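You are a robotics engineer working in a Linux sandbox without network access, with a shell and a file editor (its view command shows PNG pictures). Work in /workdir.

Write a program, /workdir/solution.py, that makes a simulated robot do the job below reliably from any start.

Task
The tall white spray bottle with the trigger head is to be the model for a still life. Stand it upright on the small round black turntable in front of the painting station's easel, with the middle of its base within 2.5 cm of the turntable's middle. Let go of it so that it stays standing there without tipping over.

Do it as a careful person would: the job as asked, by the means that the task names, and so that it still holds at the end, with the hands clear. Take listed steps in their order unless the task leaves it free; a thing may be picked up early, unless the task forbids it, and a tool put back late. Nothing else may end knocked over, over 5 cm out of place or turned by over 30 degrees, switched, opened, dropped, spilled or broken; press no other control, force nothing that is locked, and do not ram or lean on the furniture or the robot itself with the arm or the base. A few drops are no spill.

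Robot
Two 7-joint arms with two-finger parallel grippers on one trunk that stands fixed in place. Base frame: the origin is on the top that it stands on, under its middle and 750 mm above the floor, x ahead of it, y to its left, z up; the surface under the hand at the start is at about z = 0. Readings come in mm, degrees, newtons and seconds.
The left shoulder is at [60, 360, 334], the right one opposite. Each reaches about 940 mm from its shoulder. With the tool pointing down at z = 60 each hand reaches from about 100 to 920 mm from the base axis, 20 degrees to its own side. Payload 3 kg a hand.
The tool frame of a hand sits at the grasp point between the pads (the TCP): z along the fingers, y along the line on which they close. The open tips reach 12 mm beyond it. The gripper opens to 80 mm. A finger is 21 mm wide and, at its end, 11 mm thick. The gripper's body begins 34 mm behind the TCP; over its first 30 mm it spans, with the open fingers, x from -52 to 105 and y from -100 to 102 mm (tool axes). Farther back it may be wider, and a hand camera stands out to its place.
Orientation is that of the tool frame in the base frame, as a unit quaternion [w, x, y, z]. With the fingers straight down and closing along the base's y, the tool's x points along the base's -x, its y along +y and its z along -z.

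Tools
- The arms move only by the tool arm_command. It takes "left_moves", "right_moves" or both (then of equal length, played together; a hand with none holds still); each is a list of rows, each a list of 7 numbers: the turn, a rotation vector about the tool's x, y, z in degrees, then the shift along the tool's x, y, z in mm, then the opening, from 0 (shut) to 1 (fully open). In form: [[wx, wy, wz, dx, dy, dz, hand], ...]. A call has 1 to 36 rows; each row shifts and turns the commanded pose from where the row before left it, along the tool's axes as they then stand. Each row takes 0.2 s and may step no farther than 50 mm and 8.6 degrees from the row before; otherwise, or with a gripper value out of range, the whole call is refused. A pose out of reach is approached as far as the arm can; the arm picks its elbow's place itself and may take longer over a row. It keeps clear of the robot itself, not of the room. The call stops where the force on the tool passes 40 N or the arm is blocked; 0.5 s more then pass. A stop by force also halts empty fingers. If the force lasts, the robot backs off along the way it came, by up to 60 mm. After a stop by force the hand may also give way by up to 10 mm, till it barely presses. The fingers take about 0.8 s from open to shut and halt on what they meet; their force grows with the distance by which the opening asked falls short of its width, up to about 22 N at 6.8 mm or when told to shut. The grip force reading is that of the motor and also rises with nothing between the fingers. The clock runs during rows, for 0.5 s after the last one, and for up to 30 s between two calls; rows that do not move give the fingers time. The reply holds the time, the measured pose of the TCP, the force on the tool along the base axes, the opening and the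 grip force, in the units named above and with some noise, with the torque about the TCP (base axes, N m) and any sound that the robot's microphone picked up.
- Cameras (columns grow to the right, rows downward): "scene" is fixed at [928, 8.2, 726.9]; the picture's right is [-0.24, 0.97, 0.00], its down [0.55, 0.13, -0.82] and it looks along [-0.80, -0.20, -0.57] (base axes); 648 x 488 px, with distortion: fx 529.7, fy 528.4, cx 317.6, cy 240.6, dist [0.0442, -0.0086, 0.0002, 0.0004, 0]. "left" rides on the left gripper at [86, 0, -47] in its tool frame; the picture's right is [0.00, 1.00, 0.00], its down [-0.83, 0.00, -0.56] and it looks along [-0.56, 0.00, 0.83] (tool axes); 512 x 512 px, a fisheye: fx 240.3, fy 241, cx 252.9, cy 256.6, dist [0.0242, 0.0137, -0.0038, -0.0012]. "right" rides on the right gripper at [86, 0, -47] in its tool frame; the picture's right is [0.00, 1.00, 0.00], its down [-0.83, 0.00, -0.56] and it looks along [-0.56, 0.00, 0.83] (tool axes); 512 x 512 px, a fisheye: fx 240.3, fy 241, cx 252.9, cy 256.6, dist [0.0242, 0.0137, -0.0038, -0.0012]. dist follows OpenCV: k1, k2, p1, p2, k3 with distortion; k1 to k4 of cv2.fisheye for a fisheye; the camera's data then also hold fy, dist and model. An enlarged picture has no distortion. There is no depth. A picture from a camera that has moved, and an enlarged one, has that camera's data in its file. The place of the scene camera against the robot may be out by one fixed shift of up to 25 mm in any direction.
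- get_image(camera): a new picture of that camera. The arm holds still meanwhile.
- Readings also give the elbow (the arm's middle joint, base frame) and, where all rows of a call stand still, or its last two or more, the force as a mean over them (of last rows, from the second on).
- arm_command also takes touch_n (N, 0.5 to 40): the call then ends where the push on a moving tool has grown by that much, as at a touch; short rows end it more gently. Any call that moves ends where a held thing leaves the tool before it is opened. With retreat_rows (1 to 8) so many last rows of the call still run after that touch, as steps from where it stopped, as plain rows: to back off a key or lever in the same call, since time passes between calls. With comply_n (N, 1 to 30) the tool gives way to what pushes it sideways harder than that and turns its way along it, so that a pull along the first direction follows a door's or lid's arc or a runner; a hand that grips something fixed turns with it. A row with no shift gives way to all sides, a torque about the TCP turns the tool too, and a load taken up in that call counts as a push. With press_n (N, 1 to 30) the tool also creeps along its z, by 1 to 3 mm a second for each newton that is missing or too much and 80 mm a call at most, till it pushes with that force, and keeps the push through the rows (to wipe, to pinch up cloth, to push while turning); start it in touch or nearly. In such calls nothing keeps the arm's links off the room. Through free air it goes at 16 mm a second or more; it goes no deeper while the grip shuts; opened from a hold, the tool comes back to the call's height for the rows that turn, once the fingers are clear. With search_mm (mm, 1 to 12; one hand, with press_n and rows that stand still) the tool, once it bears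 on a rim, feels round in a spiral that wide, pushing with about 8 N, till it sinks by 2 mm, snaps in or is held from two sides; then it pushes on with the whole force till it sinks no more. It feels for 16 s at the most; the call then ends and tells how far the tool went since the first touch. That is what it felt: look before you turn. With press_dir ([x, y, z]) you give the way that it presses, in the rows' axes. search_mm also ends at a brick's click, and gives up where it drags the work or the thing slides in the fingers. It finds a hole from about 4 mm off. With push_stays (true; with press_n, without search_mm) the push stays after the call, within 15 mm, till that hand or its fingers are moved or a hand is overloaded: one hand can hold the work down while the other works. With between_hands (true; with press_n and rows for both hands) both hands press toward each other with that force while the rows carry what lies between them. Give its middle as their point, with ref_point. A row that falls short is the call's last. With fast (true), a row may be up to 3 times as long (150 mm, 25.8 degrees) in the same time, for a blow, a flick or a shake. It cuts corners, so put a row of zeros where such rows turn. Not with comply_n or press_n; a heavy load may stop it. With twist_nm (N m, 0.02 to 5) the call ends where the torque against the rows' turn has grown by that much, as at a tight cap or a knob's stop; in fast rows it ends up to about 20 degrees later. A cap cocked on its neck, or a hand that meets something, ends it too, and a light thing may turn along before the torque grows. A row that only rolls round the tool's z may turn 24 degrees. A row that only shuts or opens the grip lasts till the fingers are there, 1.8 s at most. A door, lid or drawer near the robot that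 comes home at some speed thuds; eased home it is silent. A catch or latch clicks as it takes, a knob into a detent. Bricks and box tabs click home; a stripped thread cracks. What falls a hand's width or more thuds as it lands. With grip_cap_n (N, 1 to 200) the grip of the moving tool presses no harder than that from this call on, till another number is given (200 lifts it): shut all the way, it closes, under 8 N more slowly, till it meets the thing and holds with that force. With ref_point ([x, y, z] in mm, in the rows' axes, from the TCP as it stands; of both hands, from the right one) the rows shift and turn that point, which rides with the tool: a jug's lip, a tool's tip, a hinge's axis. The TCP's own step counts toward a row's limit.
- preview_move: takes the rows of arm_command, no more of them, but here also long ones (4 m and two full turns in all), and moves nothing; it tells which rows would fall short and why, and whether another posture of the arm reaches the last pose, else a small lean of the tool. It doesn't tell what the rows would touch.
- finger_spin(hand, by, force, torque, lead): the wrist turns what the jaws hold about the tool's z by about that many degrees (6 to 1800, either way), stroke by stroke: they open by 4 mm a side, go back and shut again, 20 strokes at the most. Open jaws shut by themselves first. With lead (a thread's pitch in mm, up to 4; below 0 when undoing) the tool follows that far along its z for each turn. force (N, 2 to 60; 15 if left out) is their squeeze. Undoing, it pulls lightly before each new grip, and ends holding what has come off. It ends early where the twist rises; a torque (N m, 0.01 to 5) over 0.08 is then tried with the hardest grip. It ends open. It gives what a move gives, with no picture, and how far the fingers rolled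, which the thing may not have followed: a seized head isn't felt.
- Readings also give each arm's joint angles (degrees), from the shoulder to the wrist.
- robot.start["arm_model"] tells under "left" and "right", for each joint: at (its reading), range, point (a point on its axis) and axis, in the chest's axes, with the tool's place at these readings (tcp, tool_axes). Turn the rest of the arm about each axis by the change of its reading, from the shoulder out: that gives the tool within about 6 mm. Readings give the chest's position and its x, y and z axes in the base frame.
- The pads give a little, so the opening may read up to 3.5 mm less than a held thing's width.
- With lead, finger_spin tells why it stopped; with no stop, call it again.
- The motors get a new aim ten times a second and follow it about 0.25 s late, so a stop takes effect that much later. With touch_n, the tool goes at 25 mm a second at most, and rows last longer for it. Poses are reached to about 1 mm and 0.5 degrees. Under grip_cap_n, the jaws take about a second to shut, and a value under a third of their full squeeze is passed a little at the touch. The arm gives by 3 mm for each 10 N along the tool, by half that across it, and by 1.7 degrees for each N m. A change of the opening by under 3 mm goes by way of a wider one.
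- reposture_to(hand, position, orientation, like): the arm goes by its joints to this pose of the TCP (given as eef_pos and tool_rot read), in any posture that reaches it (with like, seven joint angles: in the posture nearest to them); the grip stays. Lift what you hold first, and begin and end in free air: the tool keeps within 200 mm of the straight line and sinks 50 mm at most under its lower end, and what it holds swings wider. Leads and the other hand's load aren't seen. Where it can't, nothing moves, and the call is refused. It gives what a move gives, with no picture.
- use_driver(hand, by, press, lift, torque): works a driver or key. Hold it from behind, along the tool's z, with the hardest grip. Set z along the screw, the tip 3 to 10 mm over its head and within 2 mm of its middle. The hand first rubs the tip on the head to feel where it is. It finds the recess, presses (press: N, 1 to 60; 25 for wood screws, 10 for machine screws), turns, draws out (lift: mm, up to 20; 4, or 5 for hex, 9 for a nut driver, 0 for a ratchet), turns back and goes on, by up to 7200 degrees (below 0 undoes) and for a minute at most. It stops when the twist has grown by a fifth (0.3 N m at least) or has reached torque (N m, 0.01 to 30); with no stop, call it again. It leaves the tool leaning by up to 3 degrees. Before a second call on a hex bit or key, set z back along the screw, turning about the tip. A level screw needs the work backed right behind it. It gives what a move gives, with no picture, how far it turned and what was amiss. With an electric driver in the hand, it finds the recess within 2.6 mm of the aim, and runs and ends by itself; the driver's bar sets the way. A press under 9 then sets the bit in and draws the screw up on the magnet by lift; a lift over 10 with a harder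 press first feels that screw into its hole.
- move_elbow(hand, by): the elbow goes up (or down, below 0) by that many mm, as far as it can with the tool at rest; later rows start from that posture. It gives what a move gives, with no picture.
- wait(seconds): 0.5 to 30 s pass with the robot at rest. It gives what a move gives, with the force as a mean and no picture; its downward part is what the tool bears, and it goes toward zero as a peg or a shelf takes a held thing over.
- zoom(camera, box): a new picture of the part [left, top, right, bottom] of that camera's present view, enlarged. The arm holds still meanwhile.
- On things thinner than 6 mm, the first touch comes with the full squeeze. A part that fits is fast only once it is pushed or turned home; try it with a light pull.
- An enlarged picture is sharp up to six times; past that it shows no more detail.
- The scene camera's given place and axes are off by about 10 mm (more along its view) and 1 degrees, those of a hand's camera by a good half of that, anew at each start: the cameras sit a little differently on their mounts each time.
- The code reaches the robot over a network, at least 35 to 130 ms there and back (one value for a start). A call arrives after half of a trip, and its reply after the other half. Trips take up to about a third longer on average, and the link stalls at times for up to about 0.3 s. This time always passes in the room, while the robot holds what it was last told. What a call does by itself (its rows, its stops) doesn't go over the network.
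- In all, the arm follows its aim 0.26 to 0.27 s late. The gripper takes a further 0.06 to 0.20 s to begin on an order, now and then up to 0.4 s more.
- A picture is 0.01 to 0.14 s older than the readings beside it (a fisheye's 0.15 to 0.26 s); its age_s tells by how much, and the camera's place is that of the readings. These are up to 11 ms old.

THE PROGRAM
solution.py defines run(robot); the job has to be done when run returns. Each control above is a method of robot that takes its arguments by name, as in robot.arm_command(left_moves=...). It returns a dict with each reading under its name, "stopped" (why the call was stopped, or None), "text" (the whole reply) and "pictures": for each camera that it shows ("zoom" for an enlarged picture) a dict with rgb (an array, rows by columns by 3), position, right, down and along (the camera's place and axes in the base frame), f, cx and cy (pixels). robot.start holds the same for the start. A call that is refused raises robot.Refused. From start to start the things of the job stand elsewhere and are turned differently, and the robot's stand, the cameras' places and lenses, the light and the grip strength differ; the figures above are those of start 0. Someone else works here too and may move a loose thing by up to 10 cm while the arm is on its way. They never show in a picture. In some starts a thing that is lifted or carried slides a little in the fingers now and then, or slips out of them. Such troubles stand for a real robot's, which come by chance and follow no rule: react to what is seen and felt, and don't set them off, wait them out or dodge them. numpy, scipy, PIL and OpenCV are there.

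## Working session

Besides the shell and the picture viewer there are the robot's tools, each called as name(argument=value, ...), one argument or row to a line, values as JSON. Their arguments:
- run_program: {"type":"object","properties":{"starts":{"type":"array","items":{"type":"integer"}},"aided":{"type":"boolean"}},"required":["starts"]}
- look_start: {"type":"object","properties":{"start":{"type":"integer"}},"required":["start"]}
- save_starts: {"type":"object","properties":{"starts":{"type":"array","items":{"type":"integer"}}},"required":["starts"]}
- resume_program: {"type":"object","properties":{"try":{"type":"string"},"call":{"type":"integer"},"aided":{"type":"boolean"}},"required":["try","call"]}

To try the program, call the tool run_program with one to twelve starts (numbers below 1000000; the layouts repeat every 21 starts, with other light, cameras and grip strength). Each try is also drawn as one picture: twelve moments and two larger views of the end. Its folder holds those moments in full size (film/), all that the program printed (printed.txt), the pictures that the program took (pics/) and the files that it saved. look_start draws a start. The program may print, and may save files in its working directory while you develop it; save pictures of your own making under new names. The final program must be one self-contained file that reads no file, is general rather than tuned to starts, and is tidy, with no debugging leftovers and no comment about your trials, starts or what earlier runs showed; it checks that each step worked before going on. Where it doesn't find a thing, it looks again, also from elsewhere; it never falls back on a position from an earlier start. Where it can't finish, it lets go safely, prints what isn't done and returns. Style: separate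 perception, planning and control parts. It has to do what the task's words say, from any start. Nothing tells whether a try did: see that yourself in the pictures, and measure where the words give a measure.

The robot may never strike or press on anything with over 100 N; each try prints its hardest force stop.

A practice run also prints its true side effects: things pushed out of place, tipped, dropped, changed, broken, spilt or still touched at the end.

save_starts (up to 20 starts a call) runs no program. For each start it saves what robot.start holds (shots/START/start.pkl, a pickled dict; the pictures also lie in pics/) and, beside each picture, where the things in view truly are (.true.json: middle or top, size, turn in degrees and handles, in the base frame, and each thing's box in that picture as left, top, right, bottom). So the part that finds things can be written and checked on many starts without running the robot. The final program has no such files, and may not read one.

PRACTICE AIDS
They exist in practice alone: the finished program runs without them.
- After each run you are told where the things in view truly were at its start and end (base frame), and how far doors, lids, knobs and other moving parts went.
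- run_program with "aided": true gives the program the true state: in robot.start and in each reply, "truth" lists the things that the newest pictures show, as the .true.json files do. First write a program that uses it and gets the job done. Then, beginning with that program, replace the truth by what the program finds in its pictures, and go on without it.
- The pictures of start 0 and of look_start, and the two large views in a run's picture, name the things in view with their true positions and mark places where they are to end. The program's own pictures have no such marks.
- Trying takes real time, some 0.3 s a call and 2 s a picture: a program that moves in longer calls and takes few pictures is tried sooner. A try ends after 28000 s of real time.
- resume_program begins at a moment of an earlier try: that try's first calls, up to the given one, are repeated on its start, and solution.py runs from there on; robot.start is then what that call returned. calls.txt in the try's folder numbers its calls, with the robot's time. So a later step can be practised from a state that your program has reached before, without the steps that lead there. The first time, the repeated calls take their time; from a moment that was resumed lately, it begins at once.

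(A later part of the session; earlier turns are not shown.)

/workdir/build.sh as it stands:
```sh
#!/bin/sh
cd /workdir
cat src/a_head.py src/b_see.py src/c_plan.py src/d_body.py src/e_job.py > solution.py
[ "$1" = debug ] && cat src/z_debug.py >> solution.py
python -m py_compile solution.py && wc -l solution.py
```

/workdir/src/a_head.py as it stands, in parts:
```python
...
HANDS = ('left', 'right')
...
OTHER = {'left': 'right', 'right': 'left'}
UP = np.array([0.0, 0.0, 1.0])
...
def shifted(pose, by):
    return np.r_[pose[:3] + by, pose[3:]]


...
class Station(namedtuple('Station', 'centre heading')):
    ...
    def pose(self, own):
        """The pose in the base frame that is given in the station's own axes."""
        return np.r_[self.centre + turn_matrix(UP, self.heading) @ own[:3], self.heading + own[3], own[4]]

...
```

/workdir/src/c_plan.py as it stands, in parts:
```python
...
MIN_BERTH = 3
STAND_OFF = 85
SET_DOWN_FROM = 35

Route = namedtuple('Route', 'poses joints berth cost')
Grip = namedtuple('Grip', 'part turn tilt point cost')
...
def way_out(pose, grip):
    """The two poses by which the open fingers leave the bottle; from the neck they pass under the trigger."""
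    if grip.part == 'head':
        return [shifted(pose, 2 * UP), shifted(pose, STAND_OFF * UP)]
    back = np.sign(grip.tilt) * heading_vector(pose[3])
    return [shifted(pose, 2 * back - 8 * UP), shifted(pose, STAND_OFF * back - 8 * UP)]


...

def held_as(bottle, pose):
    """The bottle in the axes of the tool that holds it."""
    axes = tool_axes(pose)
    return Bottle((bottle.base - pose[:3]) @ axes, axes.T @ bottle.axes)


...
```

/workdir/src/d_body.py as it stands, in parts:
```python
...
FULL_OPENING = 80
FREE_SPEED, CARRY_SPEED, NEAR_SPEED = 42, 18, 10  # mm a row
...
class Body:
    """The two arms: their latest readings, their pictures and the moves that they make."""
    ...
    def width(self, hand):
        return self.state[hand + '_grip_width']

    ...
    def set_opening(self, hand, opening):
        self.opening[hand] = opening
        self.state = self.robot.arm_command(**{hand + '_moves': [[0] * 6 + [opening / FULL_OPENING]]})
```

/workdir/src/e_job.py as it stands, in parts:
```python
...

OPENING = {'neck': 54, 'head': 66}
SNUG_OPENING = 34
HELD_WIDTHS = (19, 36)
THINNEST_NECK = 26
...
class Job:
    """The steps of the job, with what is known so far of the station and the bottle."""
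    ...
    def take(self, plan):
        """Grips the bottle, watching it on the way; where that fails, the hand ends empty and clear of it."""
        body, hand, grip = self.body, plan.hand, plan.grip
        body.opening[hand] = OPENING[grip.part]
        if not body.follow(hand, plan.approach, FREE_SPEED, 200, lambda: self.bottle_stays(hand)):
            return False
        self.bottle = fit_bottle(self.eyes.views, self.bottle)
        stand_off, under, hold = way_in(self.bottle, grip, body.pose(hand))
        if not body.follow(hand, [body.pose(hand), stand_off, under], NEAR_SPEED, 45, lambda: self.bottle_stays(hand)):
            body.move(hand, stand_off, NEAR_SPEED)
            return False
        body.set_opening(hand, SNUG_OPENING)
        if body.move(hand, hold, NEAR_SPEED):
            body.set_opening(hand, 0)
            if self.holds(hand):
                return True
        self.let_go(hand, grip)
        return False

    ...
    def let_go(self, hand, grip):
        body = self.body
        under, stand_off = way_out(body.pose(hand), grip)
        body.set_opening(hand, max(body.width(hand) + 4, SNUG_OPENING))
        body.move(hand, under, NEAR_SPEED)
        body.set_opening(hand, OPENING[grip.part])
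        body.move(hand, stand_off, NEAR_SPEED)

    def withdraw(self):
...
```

```bash
cd /workdir && cat src/probe_release.py src/z_debug.py tr.sh; ls runs | tail -20; tail -5 tmp/mc1.txt; cat src/b_see.py
```

```text
def run(robot):
    np.set_printoptions(precision=1, suppress=True)
    s = robot.start
    hand = [h for h in HANDS if s[h + '_grip_width'] < 36][0]
    other = OTHER[hand]
    w, x, y, z = s[hand + '_tool_rot']; R = Rotation.from_quat([x, y, z, w]).as_matrix()
    def step(name, shift, opening, n=1):
        d = (np.array(shift, float) @ R / n).tolist()
        robot.arm_command(**{hand + '_moves': [[0, 0, 0, *d, opening / 80]] * n})
        r = robot.wait(seconds=0.6)
        T = {t['name']: t for t in robot.get_image(camera=other)['truth']}
        b = T.get('spray bottle', {})
        open('probe.txt', 'a').write(f"{name} z {r[hand + '_eef_pos'][2] - 65:.1f} {r[hand + '_force']} {r[hand + '_grip_width']} {b.get('centre')} {b.get('yaw')} {b.get('tilt')}\n"); return r[hand + '_force'][2]
    back = -R[:, 2] * [1, 1, 0]
    step('snug', [0, 0, 0], 34)
    step('down', [0, 0, -8], 34)
    for opening in (34, 42, 54, 66):
        step('open', [0, 0, 0], opening)
        for k in range(9):
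            if step('down', [0, 0, -2.5], opening) > 3.5: break
        step('up', [0, 0, 2.5], opening)
    robot.zoom(camera='scene', box=[200, 150, 500, 400])
    for k in range(22):
        if step('rise', [0, 0, 2.5], 66) < -2: break


import pickle, time
np.set_printoptions(suppress=True, linewidth=220, precision=1)
LOG = []
def note(*a):
    open('moves.txt', 'a').write(' '.join(str(x) for x in a) + '\n')
def show(x):
    if isinstance(x, Bottle): return f'B{x.base} {x.heading:.0f}'
    if isinstance(x, Plan): return f'{x.hand} {x.grip.part} turn {x.grip.turn} tilt {x.grip.tilt} cost {x.cost:.0f}'
    return x
_play = Body.play
def play(self, hand, poses, **o):
    r = _play(self, hand, poses, **o); s = self.state
    note('   ', s['clock'], hand[0], poses[-1].round(0), 'err', self.measured(hand)[0] - poses[-1][:3], s[hand + '_force'], s[hand + '_grip_width'], np.round(s[hand + '_joint angles']), s['stopped'] or '')
    return r
Body.play = play
_picture = Body.picture
def picture(self, hand):
    p = _picture(self, hand)
    LOG.append(dict(camera=hand, picture=p, blockers=self.blockers(hand), state={k: v for k, v in self.state.items() if k not in ('pictures', 'truth', 'text')}))
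    return p
Body.picture = picture
def traced(name):
    f = getattr(Job, name)
    def g(self, *a):
        t = time.process_time(); r = f(self, *a)
        extra = ''
        if name in ('bottle_stays',): extra = (100 * matches(self.eyes.views[-2:], self.bottle, 5)).round()
        if name in ('locate_bottle',): extra = (100 * matches(self.eyes.views, self.bottle)).round()
        if name == 'survey_station': extra = self.station, self.eyes.errors
        if name == 'go': extra = a
        if name != 'go' or not r: note(name, '->', show(r), show(self.bottle), extra, f'pics {len(LOG)} cpu {time.process_time() - t:.0f}')
        return r
    setattr(Job, name, g)
for _n in 'go survey_station locate_bottle plan bottle_stays take bring set_down deliver withdraw'.split(): traced(_n)
_run = run
def run(robot):
    try: _run(robot)
    finally: pickle.dump(dict(log=LOG, start={k: v for k, v in robot.start.items() if k != 'pictures'}), open('log.pkl', 'wb'))
#!/bin/sh
for r in "$@"; do echo "== $r"; grep -v '^    ' $r/moves.txt | grep -v '^bottle_stays -> True\|^set_down\|^bring -> True\|^survey\|^deliver' | sed 's/array//g; s/ pics.*//; s/  */ /g; s/-> None//' | cut -c1-110; grep 'stopped\|left the' $r/moves.txt | grep -v 'as much as was asked' | cut -c1-250; done
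013_start2
013_start3
013_start4
014_start42
014_start44
014_start47
014_start53
014_start56
014_start61
015_start43
015_start45
015_start46
015_start48
015_start49
015_start50
015_start51
015_start52
016_start43
017_start46
018_start61
16 [107. -57.] 102 right neck -105 90 cost 30 rise 118 10
17 [137. -64.] 100 right neck -120 90 cost 20 rise 106 6
18 [142. -73.] 115 left neck -105 90 cost 18 rise 123 7
19 [ 264. -414.] 66 right neck -105 90 cost 21 rise 106 6
20 [226.  75.] 95 left head 180 0 cost 9 rise 35 13


# -------------------------------------------------------------- perception

PICTURE_RADIUS = 275
SEARCH_AREA = ((-260, -820), (760, 820))
FAINTEST_GREEN = 0.035
LEAST_GREEN_AREA = 70
POOR_MATCH, FAIR_MATCH, GOOD_MATCH = 0.55, 0.65, 0.78
# Marks in the station's axes.
SCREWS = [(76, 0, 6), (-76, 0, 6), (0, 76, 6), (0, -76, 6), (-88, 130, -13), (-88, -130, -13), (120, 130, -13)]
BLUE_MARKS = [(0, -198, -15), (112, -172, -10)]


def ring(radius, z, count=16):
    return radius * heading_vector(np.arange(count) * 360 / count) + z * UP


def prism(profile, half_width):
    return np.array([(x, y, z) for x, z in profile for y in (-half_width, half_width)], float)


# The bottle's top as convex parts (corners, whether green): neck, collar, stem, trigger, nozzle and head.
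BOTTLE_PARTS = [
    (np.r_[ring(14, 183), ring(13.5, 206)], False),
    (np.r_[ring(16.3, 206), ring(16.3, 226)], True),
    (np.r_[ring(10.7, 226), ring(10.7, 238)], True),
    (prism([(33, 245), (40, 247), (46.5, 221), (39.5, 221)], 6.5), True),
    (prism([(39.5, 221), (46.5, 221), (44.5, 202), (37.5, 203)], 6.5), True),
    (prism([(45, 252), (58.3, 252), (58.3, 267.5), (45, 267.5)], 8), True),
    (prism([(-38.5, 232), (-35, 228), (-16, 237.5), (-16, 267), (-28, 263), (-33, 255)], 12), False),
    (prism([(-16, 237.5), (12.5, 239), (43, 248), (44.5, 267), (41, 269), (-16, 267)], 11.5), False),
]
PART_CORNERS = np.concatenate([corners for corners, _ in BOTTLE_PARTS])
PART_ENDS = np.cumsum([len(corners) for corners, _ in BOTTLE_PARTS])[:-1]
PART_MIDDLES = np.array([corners.mean(0) for corners, _ in BOTTLE_PARTS])
COLLAR, TRIGGER, NOZZLE = PART_MIDDLES[[1, 3, 5]]


class View:
    """One fisheye picture with its geometry, its colour maps and how far each pixel sees before a ball blocks it."""

    def __init__(self, picture, hand, error, blockers):
        self.hand = hand
        self.focal = np.array([picture['f'], picture['fy']])
        self.middle = np.array([picture['cx'], picture['cy']])
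        self.bend = np.r_[picture['dist'][::-1], 1]
        self.given = np.array(picture['position']), np.array([picture[axis] for axis in ('right', 'down', 'along')])
        self.correct(error)
        height, width = picture['rgb'].shape[:2]
        pixels = np.stack(np.meshgrid(np.arange(1.5, width, 4), np.arange(1.5, height, 4)), -1)
        inside = np.linalg.norm(pixels - self.middle, axis=-1) < PICTURE_RADIUS
        self.sight = cv2.resize(sight(self.position, self.rays(pixels), blockers) * inside, (width, height),
                                interpolation=cv2.INTER_NEAREST)
        rgb = picture['rgb'].astype(np.float32)
        samples = rgb[::4, ::4][inside]
        unclipped = samples[(samples.max(1) < 250) & (samples.min(1) > 40)]
        rgb /= np.median(unclipped / unclipped[:, 1:2], axis=0) * np.percentile(samples[:, 1], 80)
        red, green, blue = rgb.transpose(2, 0, 1)
        self.light = green
        self.green = (green - np.maximum(red, blue) - 0.015).clip(min=0) * (4 - 4 * green).clip(0, 1)
        self.blue = (blue - red).clip(min=0)

    def correct(self, error):
        """Shifts and turns the camera, in its own axes, from where the robot says it is."""
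        position, axes = self.given
        self.position = position + error[:3] @ axes
        self.axes = Rotation.from_rotvec(error[3:], degrees=True).as_matrix().T @ axes

    def project(self, points):
        local = (points - self.position) @ self.axes.T
        aside = np.linalg.norm(local[..., :2], axis=-1, keepdims=True) + 1e-9
        angle = np.arctan2(aside, local[..., 2:]).clip(max=1.5)
        return local[..., :2] / aside * angle * np.polyval(self.bend, angle ** 2) * self.focal + self.middle

    def rays(self, pixels):
        flat = (pixels - self.middle) / self.focal
        bent = angle = np.linalg.norm(flat, axis=-1, keepdims=True) + 1e-9
        for _ in range(6):
            angle = bent / np.polyval(self.bend, angle ** 2)
        return np.concatenate([flat / bent * np.sin(angle), np.cos(angle)], -1) @ self.axes

    def at_height(self, pixels, z):
        rays = self.rays(pixels)
        return self.position + rays * (z - self.position[2]) / rays[..., 2:]

    def distance(self, points):
        return np.linalg.norm(points - self.position, axis=-1)

    def sample(self, image, points):
        """The image's values at the points; nan where they are hidden or out of the picture."""
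        where = np.moveaxis(self.project(points), -1, 0)[::-1]
        seen = map_coordinates(self.sight, where, order=0) > self.distance(points)
        return np.where(seen, map_coordinates(image, where, order=1), np.nan)


def sight(origin, rays, balls):
    """How far each ray gets before it meets one of the balls."""
    offsets = balls[:, :3] - origin
    along = rays @ offsets.T
    met = (along > 0) & ((offsets ** 2).sum(1) - along ** 2 < balls[:, 3] ** 2)
    return np.where(met, along, 1e4).min(-1).astype(np.float32)


def search_grid(cell, z):
    xs, ys = np.meshgrid(*(np.arange(low, high, cell, dtype=float) for low, high in zip(*SEARCH_AREA)))
    return np.stack([xs, ys, np.full_like(xs, z)], -1)


def spot_disc(view):
    """Roughly the middle of the best dark disc with a light rim round it, or None."""
    cell = 4
    plane = search_grid(cell, DISC_TOP)
    dark = np.nan_to_num((2.5 - 5 * view.sample(view.light, plane)).clip(0, 1), nan=0.5)
    radius = cell * np.hypot(*np.mgrid[-25:26, -25:26])
    core, rim = radius < DISC_RADIUS - 5, (radius > DISC_RADIUS + 6) & (radius < DISC_RADIUS + 30)
    match = cv2.filter2D(dark, -1, core / core.sum() - rim / rim.sum())
    return plane.reshape(-1, 3)[match.argmax()] if match.max() > 0.72 else None


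def disc_outline(view, centre, margin):
    """Pixels where the dark disc meets its light rim, sought within the margin of where they should be."""
    radii = DISC_RADIUS + np.linspace(-margin, margin, 61)
    spokes = centre + ring(1, 0, 120)[:, None] * radii[:, None]
    light = view.sample(view.light, spokes)
    inner, outer = light[:, :8].mean(1), light[:, -8:].mean(1)
    usable = ~np.isnan(light).any(1) & (inner < 0.35) & (outer > 2 * inner) & (outer > inner + 0.2)
    light, spokes, half = light[usable], spokes[usable], (inner + outer)[usable] / 2
    rows, first_light = np.arange(len(light)), (light > half[:, None]).argmax(1).clip(min=1)
    before, after = (rows, first_light - 1), (rows, first_light)
    share = ((half - light[before]) / (light[after] - light[before] + 1e-9)).clip(0, 1)
    return view.project(spokes[before] + share[:, None] * (spokes[after] - spokes[before]))


def outline_misfit(view, outline, centre):
    """By how many pixels each point lies outside the outline of the disc, which is 3 mm thick."""
    radius = np.minimum(*[level_distance(view.at_height(outline, centre[2] - depth), centre) for depth in (0, 3)])
    return (radius - DISC_RADIUS) * view.focal[0] / view.distance(centre)


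Sighting = namedtuple('Sighting', 'view centre outline')


def sight_disc(view):
    """The disc's middle and the pixels of its outline in one view, or None if too little of it shows."""
    centre = spot_disc(view)
    if centre is None:
        return None
    for margin in (16, 8, 7):
        outline = disc_outline(view, centre, margin)
        if len(outline) < 25:
            return None
        fit = least_squares(lambda x: np.r_[outline_misfit(view, outline, np.r_[x[:2], DISC_TOP]) - x[2], x[2]],
                            np.r_[centre[:2], 0], loss='cauchy', f_scale=0.3)
        centre = np.r_[fit.x[:2], DISC_TOP]
    fitting = np.abs(fit.fun[:-1]) < 0.7
    return Sighting(view, centre, outline[fitting]) if fitting.mean() > 0.6 else None


def disc_sightings(views):
    """The largest set of sightings that agree on where the disc is."""
    sightings = [sighting for sighting in map(sight_disc, views) if sighting]
    groups = [[other for other in sightings if level_distance(one.centre, other.centre) < 50] for one in sightings]
    return max(groups, key=len, default=[])


def station_heading(views, centre):
    """The way from the turntable to the easel, by the station's black screws and blue paint; None if unclear."""
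    headings = np.arange(-180, 180)
    turns = turn_matrix(UP, headings).transpose(0, 2, 1)
    match = np.zeros(len(headings))
    for view in views:
        dark = 1 - cv2.GaussianBlur(view.light, (0, 0), 1.5).clip(max=0.7) / 0.7
        for image, marks in ((dark, SCREWS), (cv2.GaussianBlur(view.blue, (0, 0), 3), BLUE_MARKS)):
            match += np.nan_to_num(view.sample(image, np.array(marks) @ turns + centre)).sum(1)
    best = headings[match.argmax()]
    rival = match[np.abs(wrapped(headings - best)) > 30].max()
    return float(best) if match.max() > rival + 0.2 * len(views) else None


def find_station(views):
    """The painting station, as well as the cameras' present correction allows, or None."""
    sightings = disc_sightings(views)
    if not sightings:
        return None
    centre = np.mean([sighting.centre for sighting in sightings], axis=0)
    heading = station_heading([sighting.view for sighting in sightings], centre)
    return None if heading is None else Station(centre, heading)


def camera_errors(views):
    """Each hand camera's error of place that makes the views agree on the disc; None if they are too few or don't."""
    sightings = disc_sightings(views)
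    if any(sum(sighting.view.hand == hand for sighting in sightings) < 2 for hand in HANDS):
        return None
    # The unknowns: the disc's middle, then for each hand its camera's shift, its turn and how far light bleeds.
    expected = np.r_[sightings[0].centre, np.tile([0, 0, 0, 0, 0, 0, -0.35], 2)]
    spread = np.r_[100, 100, 0.5, np.tile([4, 4, 8, 0.5, 0.5, 0.5, 0.15], 2)]

    def misfit(x):
        parts = [0.5 * (x - expected) / spread]
        for view, _, outline in sightings:
            of_hand = x[3:].reshape(2, 7)[HANDS.index(view.hand)]
            view.correct(of_hand[:6])
            parts.append(outline_misfit(view, outline, x[:3]) - of_hand[6])
        return np.concatenate(parts)

    fit = least_squares(misfit, expected, x_scale=spread)
    return dict(zip(HANDS, fit.x[3:].reshape(2, 7)[:, :6])) if np.median(np.abs(fit.fun)) < 0.5 else None


class Patch:
    """The part of a view round the top of a supposed bottle, for comparing its green with that of the model."""

    def __init__(self, view, bottle, margin):
        self.view = view
        corners = view.project(bottle.place(PART_CORNERS))
        distance = view.distance(bottle.place(COLLAR))
        pixels_a_mm = view.focal[0] / distance
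        self.stride = max(int(pixels_a_mm / 0.6), 1)
        self.cells_a_mm = pixels_a_mm / self.stride
        self.corner = (corners.min(0) - margin * pixels_a_mm).astype(int).clip(0, min(view.sight.shape) - 8)
        right, bottom = np.maximum((corners.max(0) + margin * pixels_a_mm).astype(int) + 1, self.corner + 8)
        window = np.s_[self.corner[1]:bottom:self.stride, self.corner[0]:right:self.stride]
        self.open = view.sight[window] > distance
        self.seen = view.green[window] * self.open
        self.weight = self.telling_power(bottle) if self.open.any() else 0.0

    def telling_power(self, bottle):
        """Grows with the green that should show, not counting thin slivers; 0 if that is too little to judge by."""
        solid = (cv2.GaussianBlur(self.model(bottle), (0, 0), max(2 * self.cells_a_mm, 1.2)) > 0.75).sum()
        return (solid * self.stride ** 2) ** 0.25 if solid > max(LEAST_GREEN_AREA * self.cells_a_mm ** 2, 8) else 0.0

    def model(self, bottle):
        """What share of each cell the bottle's green parts cover."""
        height, width = self.seen.shape
        fine = int(np.clip(round(2 / self.cells_a_mm), 1, 5))
        canvas = np.zeros((height * fine, width * fine), np.uint8)
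        corners = ((self.view.project(bottle.place(PART_CORNERS)) - self.corner) / self.stride + 0.5) * fine - 0.5
        outlines = np.split(np.round(16 * corners).astype(np.int32), PART_ENDS)
        for i in np.argsort(-self.view.distance(bottle.place(PART_MIDDLES))):
            cv2.fillConvexPoly(canvas, cv2.convexHull(outlines[i]), 255 * BOTTLE_PARTS[i][1], cv2.LINE_8, 4)
        return cv2.resize(canvas, (width, height), interpolation=cv2.INTER_AREA).astype(np.float32) / 255 * self.open

    def compare(self, bottle, blur):
        """The seen and the modelled green, both blurred by so many mm and scaled to unit length."""
        sigma = max(blur * self.cells_a_mm, 0.8)
        seen = cv2.GaussianBlur(self.seen, (0, 0), sigma).ravel()
        model = cv2.GaussianBlur(self.model(bottle), (0, 0), np.hypot(sigma, 0.8 / self.stride)).ravel()
        model_size = np.linalg.norm(model) + 1e-6
        return seen / max(np.linalg.norm(seen), FAINTEST_GREEN * model_size), model / model_size


def telling_patches(views, bottle, margin):
    return [patch for patch in (Patch(view, bottle, margin) for view in views) if patch.weight]


def matches(views, bottle, blur=2):
    """For each view that can tell: from 0 to 1, how well it agrees with the bottle standing there."""
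    return np.array([np.dot(*patch.compare(bottle, blur)) for patch in telling_patches(views, bottle, 20)])


def evidence(views, bottle):
    return np.sum(matches(views, bottle) - POOR_MATCH)


def fit_bottle(views, bottle):
    """The standing bottle near the given one that agrees best with the views."""
    def placed(x):
        return Bottle.standing(np.r_[x[:2], bottle.base[2]], x[2])

    def misfit(x, patches, blur):
        return np.concatenate([patch.weight * np.subtract(*patch.compare(placed(x), blur)) for patch in patches])

    def slopes(x, patches, blur):
        return np.stack([misfit(x + step, patches, blur) - misfit(x - step, patches, blur)
                         for step in np.eye(3) * blur / 2], 1) / blur

    x = np.r_[bottle.base[:2], bottle.heading]
    for blur in (8, 4, 1.5):
        patches = telling_patches(views, placed(x), 12 + 2 * blur)
        if patches:
            x = least_squares(misfit, x, slopes, (x - 4 * blur, x + 4 * blur), max_nfev=8, args=(patches, blur)).x
    return placed(x)


def green_votes(views, points):
    """For a grid of points: how many more views see green there than round about."""
    votes = sum(np.nan_to_num(view.sample(view.green, points) / (2 * FAINTEST_GREEN)).clip(max=1) for view in views)
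    return cv2.GaussianBlur(votes, (0, 0), 1) - cv2.GaussianBlur(votes, (0, 0), 4)


def likeliest_bottle(views, station, near=np.zeros(3), within=np.inf):
    """The standing bottle that fits best, of those whose collar, trigger and nozzle get the most votes."""
    cell, headings = 6, range(0, 360, 30)
    bases = station.ground_under(search_grid(cell, 0))
    part_votes = [(part, green_votes(views, bases + part[2] * UP)) for part in (COLLAR, TRIGGER, NOZZLE)]
    votes = np.max([sum(np.roll(of_part, -np.rint(turn_matrix(UP, heading)[:2] @ part / cell).astype(int), (1, 0))
                        for part, of_part in part_votes) for heading in headings], axis=0)
    votes *= (level_distance(bases, near) < within) & (station.to_wall(bases) > 0)
    peaks = votes >= cv2.dilate(votes, np.ones((3, 3)))
    guesses = [Bottle.standing(base, heading)
               for base in bases[peaks][np.argsort(-votes[peaks])[:30]] for heading in headings]
    guesses.sort(key=lambda guess: -np.sum(matches(views, guess, 8) ** 2))
    return max((fit_bottle(views, guess) for guess in guesses[:6]), key=lambda bottle: evidence(views, bottle))


def find_bottle(views, station):
    """The standing bottle on which at least two views, and most of those that can tell, agree; or None."""
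    bottle = likeliest_bottle(views, station)
    agreeing = matches(views, bottle) > GOOD_MATCH
    return bottle if agreeing.sum() >= 2 and agreeing.mean() > 0.6 else None


class Eyes:
    """Takes pictures with the hand cameras and keeps the latest of those that still hold."""

    def __init__(self, body):
        self.body = body
        self.errors = {hand: np.zeros(6) for hand in HANDS}
        self.views = []

    def look(self, hands=HANDS):
        fresh = [View(self.body.picture(hand), hand, self.errors[hand], self.body.blockers(hand)) for hand in hands]
        self.views = (self.views + fresh)[-8:]
        return fresh

    def forget(self):
        self.views = []

    def calibrate(self):
        """Corrects the cameras' places by the kept views of the turntable, and tells whether that worked."""
        errors = camera_errors(self.views)
        self.errors = errors or self.errors
        for view in self.views:
            view.correct(self.errors[view.hand])
        return errors is not None
```

```bash
cd /workdir && cp -r src old/src_015 && python - <<'EOF'
import re
p='src/c_plan.py'; s=open(p).read()
s=s.replace("""STAND_OFF = 85
""","""STAND_OFF = 85
UNDER_TRIGGER = 17
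""")
s=s.replace("""    return [shifted(pose, 2 * back - 8 * UP), shifted(pose, STAND_OFF * back - 8 * UP)]""",
"""    return [shifted(pose, distance * back - UNDER_TRIGGER * UP) for distance in (2, STAND_OFF)]""")
open(p,'w').write(s)
p='src/e_job.py'; s=open(p).read()
s=s.replace("""OPENING = {'neck': 54, 'head': 66}
SNUG_OPENING = 34
""","""OPENING = {'neck': 58, 'head': 66}
# Between the bottle's shoulder and its trigger the fingers narrow in two steps as they rise to the neck.
LOOSE_OPENING, SNUG_OPENING = 44, 34
""")
s=s.replace("""        body.set_opening(hand, SNUG_OPENING)
        if body.move(hand, hold, NEAR_SPEED):
            body.set_opening(hand, 0)
""","""        if (body.open_and_move(hand, LOOSE_OPENING, (under + hold) / 2)
                and body.open_and_move(hand, SNUG_OPENING, hold)):
            body.set_opening(hand, 0)
""")
s=s.replace("""        under, stand_off = way_out(body.pose(hand), grip)
        body.set_opening(hand, max(body.width(hand) + 4, SNUG_OPENING))
        body.move(hand, under, NEAR_SPEED)
        body.set_opening(hand, OPENING[grip.part])
        body.move(hand, stand_off, NEAR_SPEED)
""","""        hold, least = body.pose(hand), body.width(hand) + 4
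        under, stand_off = way_out(hold, grip)
        for opening, goal in ((SNUG_OPENING, (hold + under) / 2), (LOOSE_OPENING, under), (OPENING[grip.part], stand_off)):
            body.open_and_move(hand, max(opening, least), goal)
""")
open(p,'w').write(s)
p='src/d_body.py'; s=open(p).read()
s=s.replace("""[[0] * 6 + [opening / FULL_OPENING]]})
""","""[[0] * 6 + [opening / FULL_OPENING]]})

    def open_and_move(self, hand, opening, goal):
        self.set_opening(hand, opening)
        return self.move(hand, goal, NEAR_SPEED)
""")
open(p,'w').write(s)
EOF
cat > src/probe_letgo.py <<'EOF'

def run(robot):
    np.set_printoptions(precision=1, suppress=True)
    job = Job(robot); body = job.body
    s = robot.start
    hand = [h for h in HANDS if s[h + '_grip_width'] < 36][0]
    other = OTHER[hand]
    def tell(name):
        r = robot.wait(seconds=0.6)
        T = {t['name']: t for t in robot.get_image(camera=other)['truth']}
        b = T.get('spray bottle', {})
        open('probe.txt', 'a').write(f"{name} z {r[hand + '_eef_pos'][2] - 65:.1f} {r[hand + '_force']} {r[hand + '_grip_width']} {b.get('centre')} {b.get('yaw')} {b.get('tilt')}\n")
    _m, _o = Body.move, Body.set_opening
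    def move(self, *a, **k):
        r = _m(self, *a, **k); tell('move'); return r
    def so(self, *a, **k):
        r = _o(self, *a, **k); tell('open'); return r
    Body.move, Body.set_opening = move, so
    tell('start')
    job.let_go(hand, Grip('neck', 105, body.pose(hand)[4], None, 0))
EOF
cat src/a_head.py src/b_see.py src/c_plan.py src/d_body.py src/e_job.py src/probe_letgo.py > solution.py; python -m py_compile solution.py
```

```text
(no output)
```

resume_program(
  try="015_start43",
  call=182,
  aided=true,
)

```text
start 43: the program ran to its end; ended at 292 s after 20 calls; force stops 0; side effects: none; picture: runs/019_start43/film.png
truly, at the start (base frame, mm): spray bottle middle [13.0, -150.0, 135.0], turned -90.0 degrees; turntable top [436.0, -82.0, 65.0], turned -90.0 degrees; canvas panel middle [627.0, -129.0, 220.0], turned -105.0 degrees; painting station middle [544.0, -158.0, 182.0], turned -105.0 degrees; white jog knob middle [655.0, -225.0, 118.0], turned to -0.0 degrees (shut -90.0, open 90.0); black turntable middle [436.0, -82.0, 63.0], turned to -0.0 degrees (shut 0.0, open 360.0); rinse glass middle [385.0, -274.0, 29.0], turned -105.0 degrees; paint brush middle [577.0, -377.0, 3.0], turned 18.0 degrees
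truly, at the end (base frame, mm): spray bottle middle [441.0, -85.0, 200.0], turned 169.0 degrees; turntable top [436.0, -82.0, 65.0], turned -94.0 degrees; spray bottle trigger middle [477.0, -92.0, 290.0], turned to -0.0 degrees (shut 0.0, open 20.0); black turntable middle [436.0, -82.0, 63.0], turned to -3.7 degrees (shut 0.0, open 360.0); canvas panel middle [627.0, -129.0, 220.0], turned -105.0 degrees; painting station middle [544.0, -158.0, 182.0], turned -105.0 degrees; rinse glass middle [385.0, -274.0, 29.0], turned -105.0 degrees
truly, parts that move: white jog knob turns from -90 (shut) to 90 (open) degrees: -0 at the start, -0 to -0 on the way, -0 at the end; black turntable turns from 0 (shut) to 360 (open) degrees: -0 at the start, -3.7 to -0 on the way, -3.7 at the end; spray bottle trigger turns from 0 (shut) to 20 (open) degrees: -0 at the start, -0 to -0 on the way, -0 at the end
```

resume_program(
  try="015_start46",
  call=132,
  aided=true,
)

```text
start 46: the program ran to its end; ended at 212 s after 20 calls; force stops 0; side effects: none; picture: runs/020_start46/film.png
truly, at the start (base frame, mm): spray bottle middle [-14.0, -183.0, 135.0], turned -90.0 degrees; turntable top [436.0, 168.0, 65.0], turned -90.0 degrees; black selector knob middle [694.0, 11.0, 320.0], turned to 160.0 degrees (shut 0.0, open 280.0); canvas panel middle [627.0, 121.0, 220.0], turned -105.0 degrees; red start button middle [682.0, 10.0, 111.0], slid to -0.0 (shut 0.0, open 3.0); painting station middle [544.0, 92.0, 182.0], turned -105.0 degrees; paint brush middle [577.0, -127.0, 3.0], turned 18.0 degrees; black turntable middle [436.0, 168.0, 63.0], turned to -0.0 degrees (shut 0.0, open 360.0); rinse glass middle [385.0, -24.0, 29.0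], turned -105.0 degrees
truly, at the end (base frame, mm): spray bottle middle [438.0, 170.0, 200.0], turned 175.0 degrees; turntable top [436.0, 168.0, 65.0], turned -91.0 degrees; spray bottle trigger middle [474.0, 167.0, 290.0], turned to -0.0 degrees (shut 0.0, open 20.0); black turntable middle [436.0, 168.0, 63.0], turned to -0.6 degrees (shut 0.0, open 360.0); canvas panel middle [627.0, 121.0, 220.0], turned -105.0 degrees; painting station middle [544.0, 92.0, 182.0], turned -105.0 degrees; rinse glass middle [385.0, -24.0, 29.0], turned -105.0 degrees; black selector knob middle [694.0, 11.0, 320.0], turned to 160.0 degrees (shut 0.0, open 280.0)
truly, parts that move: black selector knob turns from 0 (shut) to 280 (open) degrees: 160 at the start, 160 to 160 on the way, 160 at the end; red start button slides from 0 (shut) to 3 (open) mm: -0 at the start, -0 to -0 on the way, -0 at the end; black turntable turns from 0 (shut) to 360 (open) degrees: -0 at the start, -0.7 to -0 on the way, -0.6 at the end; spray bottle trigger turns from 0 (shut) to 20 (open) degrees: -0 at the start, -0 to -0 on the way, -0 at the end
```

```bash
cd /workdir && for r in $(ls -d runs/* | tail -2); do echo $r; cat $r/probe.txt; done
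```

```text
runs/019_start43
start z 196.8 [0.7, 0.1, -5.1] 29.6 [439.0, -83.0, 201.0] 169.0 3
open z 196.9 [0.9, -0.9, 0.4] 33.9 [440.0, -84.0, 200.0] 170.0 1
move z 187.8 [3.2, -0.9, 0.9] 34.0 [439.0, -85.0, 200.0] 169.0 1
open z 187.9 [0.4, -0.3, 0.2] 43.5 [441.0, -85.0, 200.0] 169.0 0
move z 181.3 [1.7, -0.6, 3.7] 44.0 [441.0, -85.0, 200.0] 169.0 0
open z 181.3 [0.4, -0.1, 0.6] 57.7 [441.0, -85.0, 200.0] 169.0 0
move z 180.8 [0.3, 0.2, 0.0] 57.7 [441.0, -85.0, 200.0] 169.0 0
runs/020_start46
start z 196.1 [1.3, 0.5, -4.9] 29.5 [437.0, 170.0, 200.0] 175.0 0
open z 196.3 [-1.5, 0.8, 0.5] 33.2 [438.0, 170.0, 200.0] 175.0 0
move z 188.1 [1.3, 0.1, -0.1] 33.7 [438.0, 170.0, 200.0] 175.0 0
open z 187.8 [-0.1, 0.3, -1.1] 43.4 [440.0, 170.0, 200.0] 175.0 1
move z 179.7 [-0.2, -1.2, 0.0] 43.5 [438.0, 170.0, 200.0] 175.0 0
open z 179.7 [0.5, 0.2, 0.3] 57.9 [438.0, 170.0, 200.0] 175.0 0
move z 179.5 [0.1, 0.1, -0.3] 57.9 [438.0, 170.0, 200.0] 175.0 0
```

```bash
cd /workdir && python - <<'EOF'
p='src/c_plan.py'; s=open(p).read()
s=s.replace("""def held_as(bottle, pose):""",'''def narrows(under, hold):
    """The pose on the way up to the neck at which the fingers just clear both the shoulder and the trigger's tip."""
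    return under + (hold - under) / 3


def held_as(bottle, pose):''')
open(p,'w').write(s)
p='src/e_job.py'; s=open(p).read()
s=s.replace("""# Between the bottle's shoulder and its trigger the fingers narrow in two steps as they rise to the neck.
LOOSE_OPENING, SNUG_OPENING = 44, 34
""","""LOOSE_OPENING, SNUG_OPENING = 46, 35
""")
s=s.replace("(under + hold) / 2)","narrows(under, hold))")
s=s.replace("""        for opening, goal in ((SNUG_OPENING, (hold + under) / 2), (LOOSE_OPENING, under), (OPENING[grip.part], stand_off)):
            body.open_and_move(hand, max(opening, least), goal)
""","""        body.open_and_move(hand, max(SNUG_OPENING, least), narrows(under, hold))
        body.open_and_move(hand, max(LOOSE_OPENING, least), under)
        body.open_and_move(hand, max(OPENING[grip.part], least), stand_off)
""")
open(p,'w').write(s)
EOF
cat src/a_head.py src/b_see.py src/c_plan.py src/d_body.py src/e_job.py src/probe_letgo.py > solution.py; python -m py_compile solution.py
```

```text
(no output)
```

resume_program(
  try="015_start43",
  call=182,
  aided=true,
)

```text
start 43: the program ran to its end; ended at 293 s after 20 calls; force stops 0; side effects: none; picture: runs/021_start43/film.png
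truly, at the start (base frame, mm): spray bottle middle [13.0, -150.0, 135.0], turned -90.0 degrees; turntable top [436.0, -82.0, 65.0], turned -90.0 degrees; canvas panel middle [627.0, -129.0, 220.0], turned -105.0 degrees; painting station middle [544.0, -158.0, 182.0], turned -105.0 degrees; white jog knob middle [655.0, -225.0, 118.0], turned to -0.0 degrees (shut -90.0, open 90.0); black turntable middle [436.0, -82.0, 63.0], turned to -0.0 degrees (shut 0.0, open 360.0); rinse glass middle [385.0, -274.0, 29.0], turned -105.0 degrees; paint brush middle [577.0, -377.0, 3.0], turned 18.0 degrees
truly, at the end (base frame, mm): spray bottle middle [442.0, -86.0, 200.0], turned 166.0 degrees; turntable top [436.0, -82.0, 65.0], turned -97.0 degrees; spray bottle trigger middle [478.0, -95.0, 290.0], turned to -0.0 degrees (shut 0.0, open 20.0); black turntable middle [436.0, -82.0, 63.0], turned to -6.5 degrees (shut 0.0, open 360.0); canvas panel middle [627.0, -129.0, 220.0], turned -105.0 degrees; painting station middle [544.0, -158.0, 182.0], turned -105.0 degrees; rinse glass middle [385.0, -274.0, 29.0], turned -105.0 degrees
truly, parts that move: white jog knob turns from -90 (shut) to 90 (open) degrees: -0 at the start, -0 to -0 on the way, -0 at the end; black turntable turns from 0 (shut) to 360 (open) degrees: -0 at the start, -6.5 to -0 on the way, -6.5 at the end; spray bottle trigger turns from 0 (shut) to 20 (open) degrees: -0 at the start, -0 to -0 on the way, -0 at the end
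```

resume_program(
  try="015_start46",
  call=132,
  aided=true,
)

```text
start 46: the program ran to its end; ended at 211 s after 20 calls; force stops 0; side effects: none; picture: runs/022_start46/film.png
truly, at the start (base frame, mm): spray bottle middle [-14.0, -183.0, 135.0], turned -90.0 degrees; turntable top [436.0, 168.0, 65.0], turned -90.0 degrees; black selector knob middle [694.0, 11.0, 320.0], turned to 160.0 degrees (shut 0.0, open 280.0); canvas panel middle [627.0, 121.0, 220.0], turned -105.0 degrees; red start button middle [682.0, 10.0, 111.0], slid to -0.0 (shut 0.0, open 3.0); painting station middle [544.0, 92.0, 182.0], turned -105.0 degrees; paint brush middle [577.0, -127.0, 3.0], turned 18.0 degrees; black turntable middle [436.0, 168.0, 63.0], turned to -0.0 degrees (shut 0.0, open 360.0); rinse glass middle [385.0, -24.0, 29.0], turned -105.0 degrees
truly, at the end (base frame, mm): spray bottle middle [438.0, 170.0, 200.0], turned 175.0 degrees; turntable top [436.0, 168.0, 65.0], turned -91.0 degrees; spray bottle trigger middle [474.0, 167.0, 290.0], turned to -0.0 degrees (shut 0.0, open 20.0); black turntable middle [436.0, 168.0, 63.0], turned to -0.7 degrees (shut 0.0, open 360.0); canvas panel middle [627.0, 121.0, 220.0], turned -105.0 degrees; painting station middle [544.0, 92.0, 182.0], turned -105.0 degrees; rinse glass middle [385.0, -24.0, 29.0], turned -105.0 degrees; black selector knob middle [694.0, 11.0, 320.0], turned to 160.0 degrees (shut 0.0, open 280.0)
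truly, parts that move: black selector knob turns from 0 (shut) to 280 (open) degrees: 160 at the start, 160 to 160 on the way, 160 at the end; red start button slides from 0 (shut) to 3 (open) mm: -0 at the start, -0 to -0 on the way, -0 at the end; black turntable turns from 0 (shut) to 360 (open) degrees: -0 at the start, -0.7 to -0 on the way, -0.7 at the end; spray bottle trigger turns from 0 (shut) to 20 (open) degrees: -0 at the start, -0 to -0 on the way, -0 at the end
```

resume_program(
  try="014_start61",
  call=79,
  aided=true,
)

```text
start 61: the program ran to its end; ended at 142 s after 20 calls; force stops 0; side effects: none; picture: runs/023_start61/film.png
truly, at the start (base frame, mm): spray bottle middle [247.0, -319.0, 135.0], turned -90.0 degrees; turntable top [436.0, 118.0, 65.0], turned -90.0 degrees; canvas panel middle [627.0, 71.0, 220.0], turned -105.0 degrees; spray bottle trigger middle [247.0, -283.0, 225.0], turned to -0.0 degrees (shut 0.0, open 20.0); painting station middle [544.0, 42.0, 182.0], turned -105.0 degrees; white jog knob middle [655.0, -25.0, 118.0], turned to -0.0 degrees (shut -90.0, open 90.0); red start button middle [682.0, -40.0, 111.0], slid to -0.0 (shut 0.0, open 3.0); black turntable middle [436.0, 118.0, 63.0], turned to -0.0 degrees (shut 0.0, open 360.0); rinse glass middle [385.0, -74.0, 29.0], turned -105.0 degrees; paint brush middle [577.0, -177.0, 3.0], turned 18.0 degrees
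truly, at the end (base frame, mm): spray bottle middle [437.0, 118.0, 200.0], turned -174.0 degrees; spray bottle trigger middle [474.0, 122.0, 290.0], turned to -0.0 degrees (shut 0.0, open 20.0); black turntable middle [436.0, 118.0, 63.0], turned to -0.6 degrees (shut 0.0, open 360.0); canvas panel middle [627.0, 71.0, 220.0], turned -105.0 degrees; painting station middle [544.0, 42.0, 182.0], turned -105.0 degrees; rinse glass middle [385.0, -74.0, 29.0], turned -105.0 degrees; paint brush middle [577.0, -177.0, 3.0], turned 18.0 degrees
truly, parts that move: spray bottle trigger turns from 0 (shut) to 20 (open) degrees: -0 at the start, -0 to -0 on the way, -0 at the end; white jog knob turns from -90 (shut) to 90 (open) degrees: -0 at the start, -0 to -0 on the way, -0 at the end; red start button slides from 0 (shut) to 3 (open) mm: -0 at the start, -0 to -0 on the way, -0 at the end; black turntable turns from 0 (shut) to 360 (open) degrees: -0 at the start, -1.7 to -0 on the way, -0.6 at the end
```

```bash
cd /workdir && for r in $(ls -d runs/* | tail -3); do echo $r; cat $r/probe.txt; done; ./build.sh debug
```

```text
runs/021_start43
start z 196.8 [0.8, 0.1, -5.1] 29.6 [439.0, -83.0, 201.0] 169.0 3
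open z 196.9 [0.9, -1.0, 0.7] 35.9 [441.0, -84.0, 200.0] 170.0 1
move z 186.1 [3.7, -0.2, 6.5] 35.9 [440.0, -85.0, 200.0] 168.0 1
open z 185.9 [-0.1, 0.2, -0.2] 45.9 [442.0, -86.0, 200.0] 168.0 0
move z 181.7 [2.3, -1.2, 3.3] 46.2 [442.0, -86.0, 200.0] 166.0 0
open z 181.7 [-0.4, 0.4, 0.4] 57.8 [442.0, -86.0, 200.0] 166.0 0
move z 180.8 [0.5, 0.6, 0.3] 57.8 [442.0, -86.0, 200.0] 166.0 0
runs/022_start46
start z 196.1 [1.3, 0.5, -4.9] 29.5 [437.0, 170.0, 200.0] 175.0 0
open z 196.4 [-1.5, 0.7, 0.4] 34.2 [438.0, 170.0, 200.0] 175.0 0
move z 185.0 [1.3, 0.1, -0.1] 34.7 [438.0, 170.0, 200.0] 175.0 0
open z 185.0 [-0.7, -0.9, 0.5] 45.8 [438.0, 170.0, 200.0] 175.0 0
move z 179.3 [0.2, -0.3, 0.0] 45.8 [438.0, 170.0, 200.0] 175.0 0
open z 179.2 [0.2, 0.7, -0.3] 57.8 [438.0, 170.0, 200.0] 175.0 0
move z 178.9 [0.6, 0.1, 0.1] 57.8 [438.0, 170.0, 200.0] 175.0 0
runs/023_start61
start z 197.2 [-0.5, -0.9, -6.4] 29.1 [437.0, 118.0, 200.0] -175.0 0
open z 197.2 [-1.0, -0.3, 0.6] 34.9 [438.0, 118.0, 200.0] -175.0 0
move z 186.4 [0.3, 0.0, 0.2] 35.3 [437.0, 118.0, 200.0] -174.0 0
open z 186.4 [0.7, 0.5, 0.2] 46.0 [437.0, 118.0, 200.0] -174.0 0
move z 180.8 [0.0, 0.0, 0.0] 46.0 [437.0, 118.0, 200.0] -174.0 0
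open z 180.7 [-0.4, 0.0, -0.1] 58.2 [437.0, 118.0, 200.0] -174.0 0
move z 179.7 [0.5, -0.4, -0.6] 58.2 [437.0, 118.0, 200.0] -174.0 0
1109 solution.py
```

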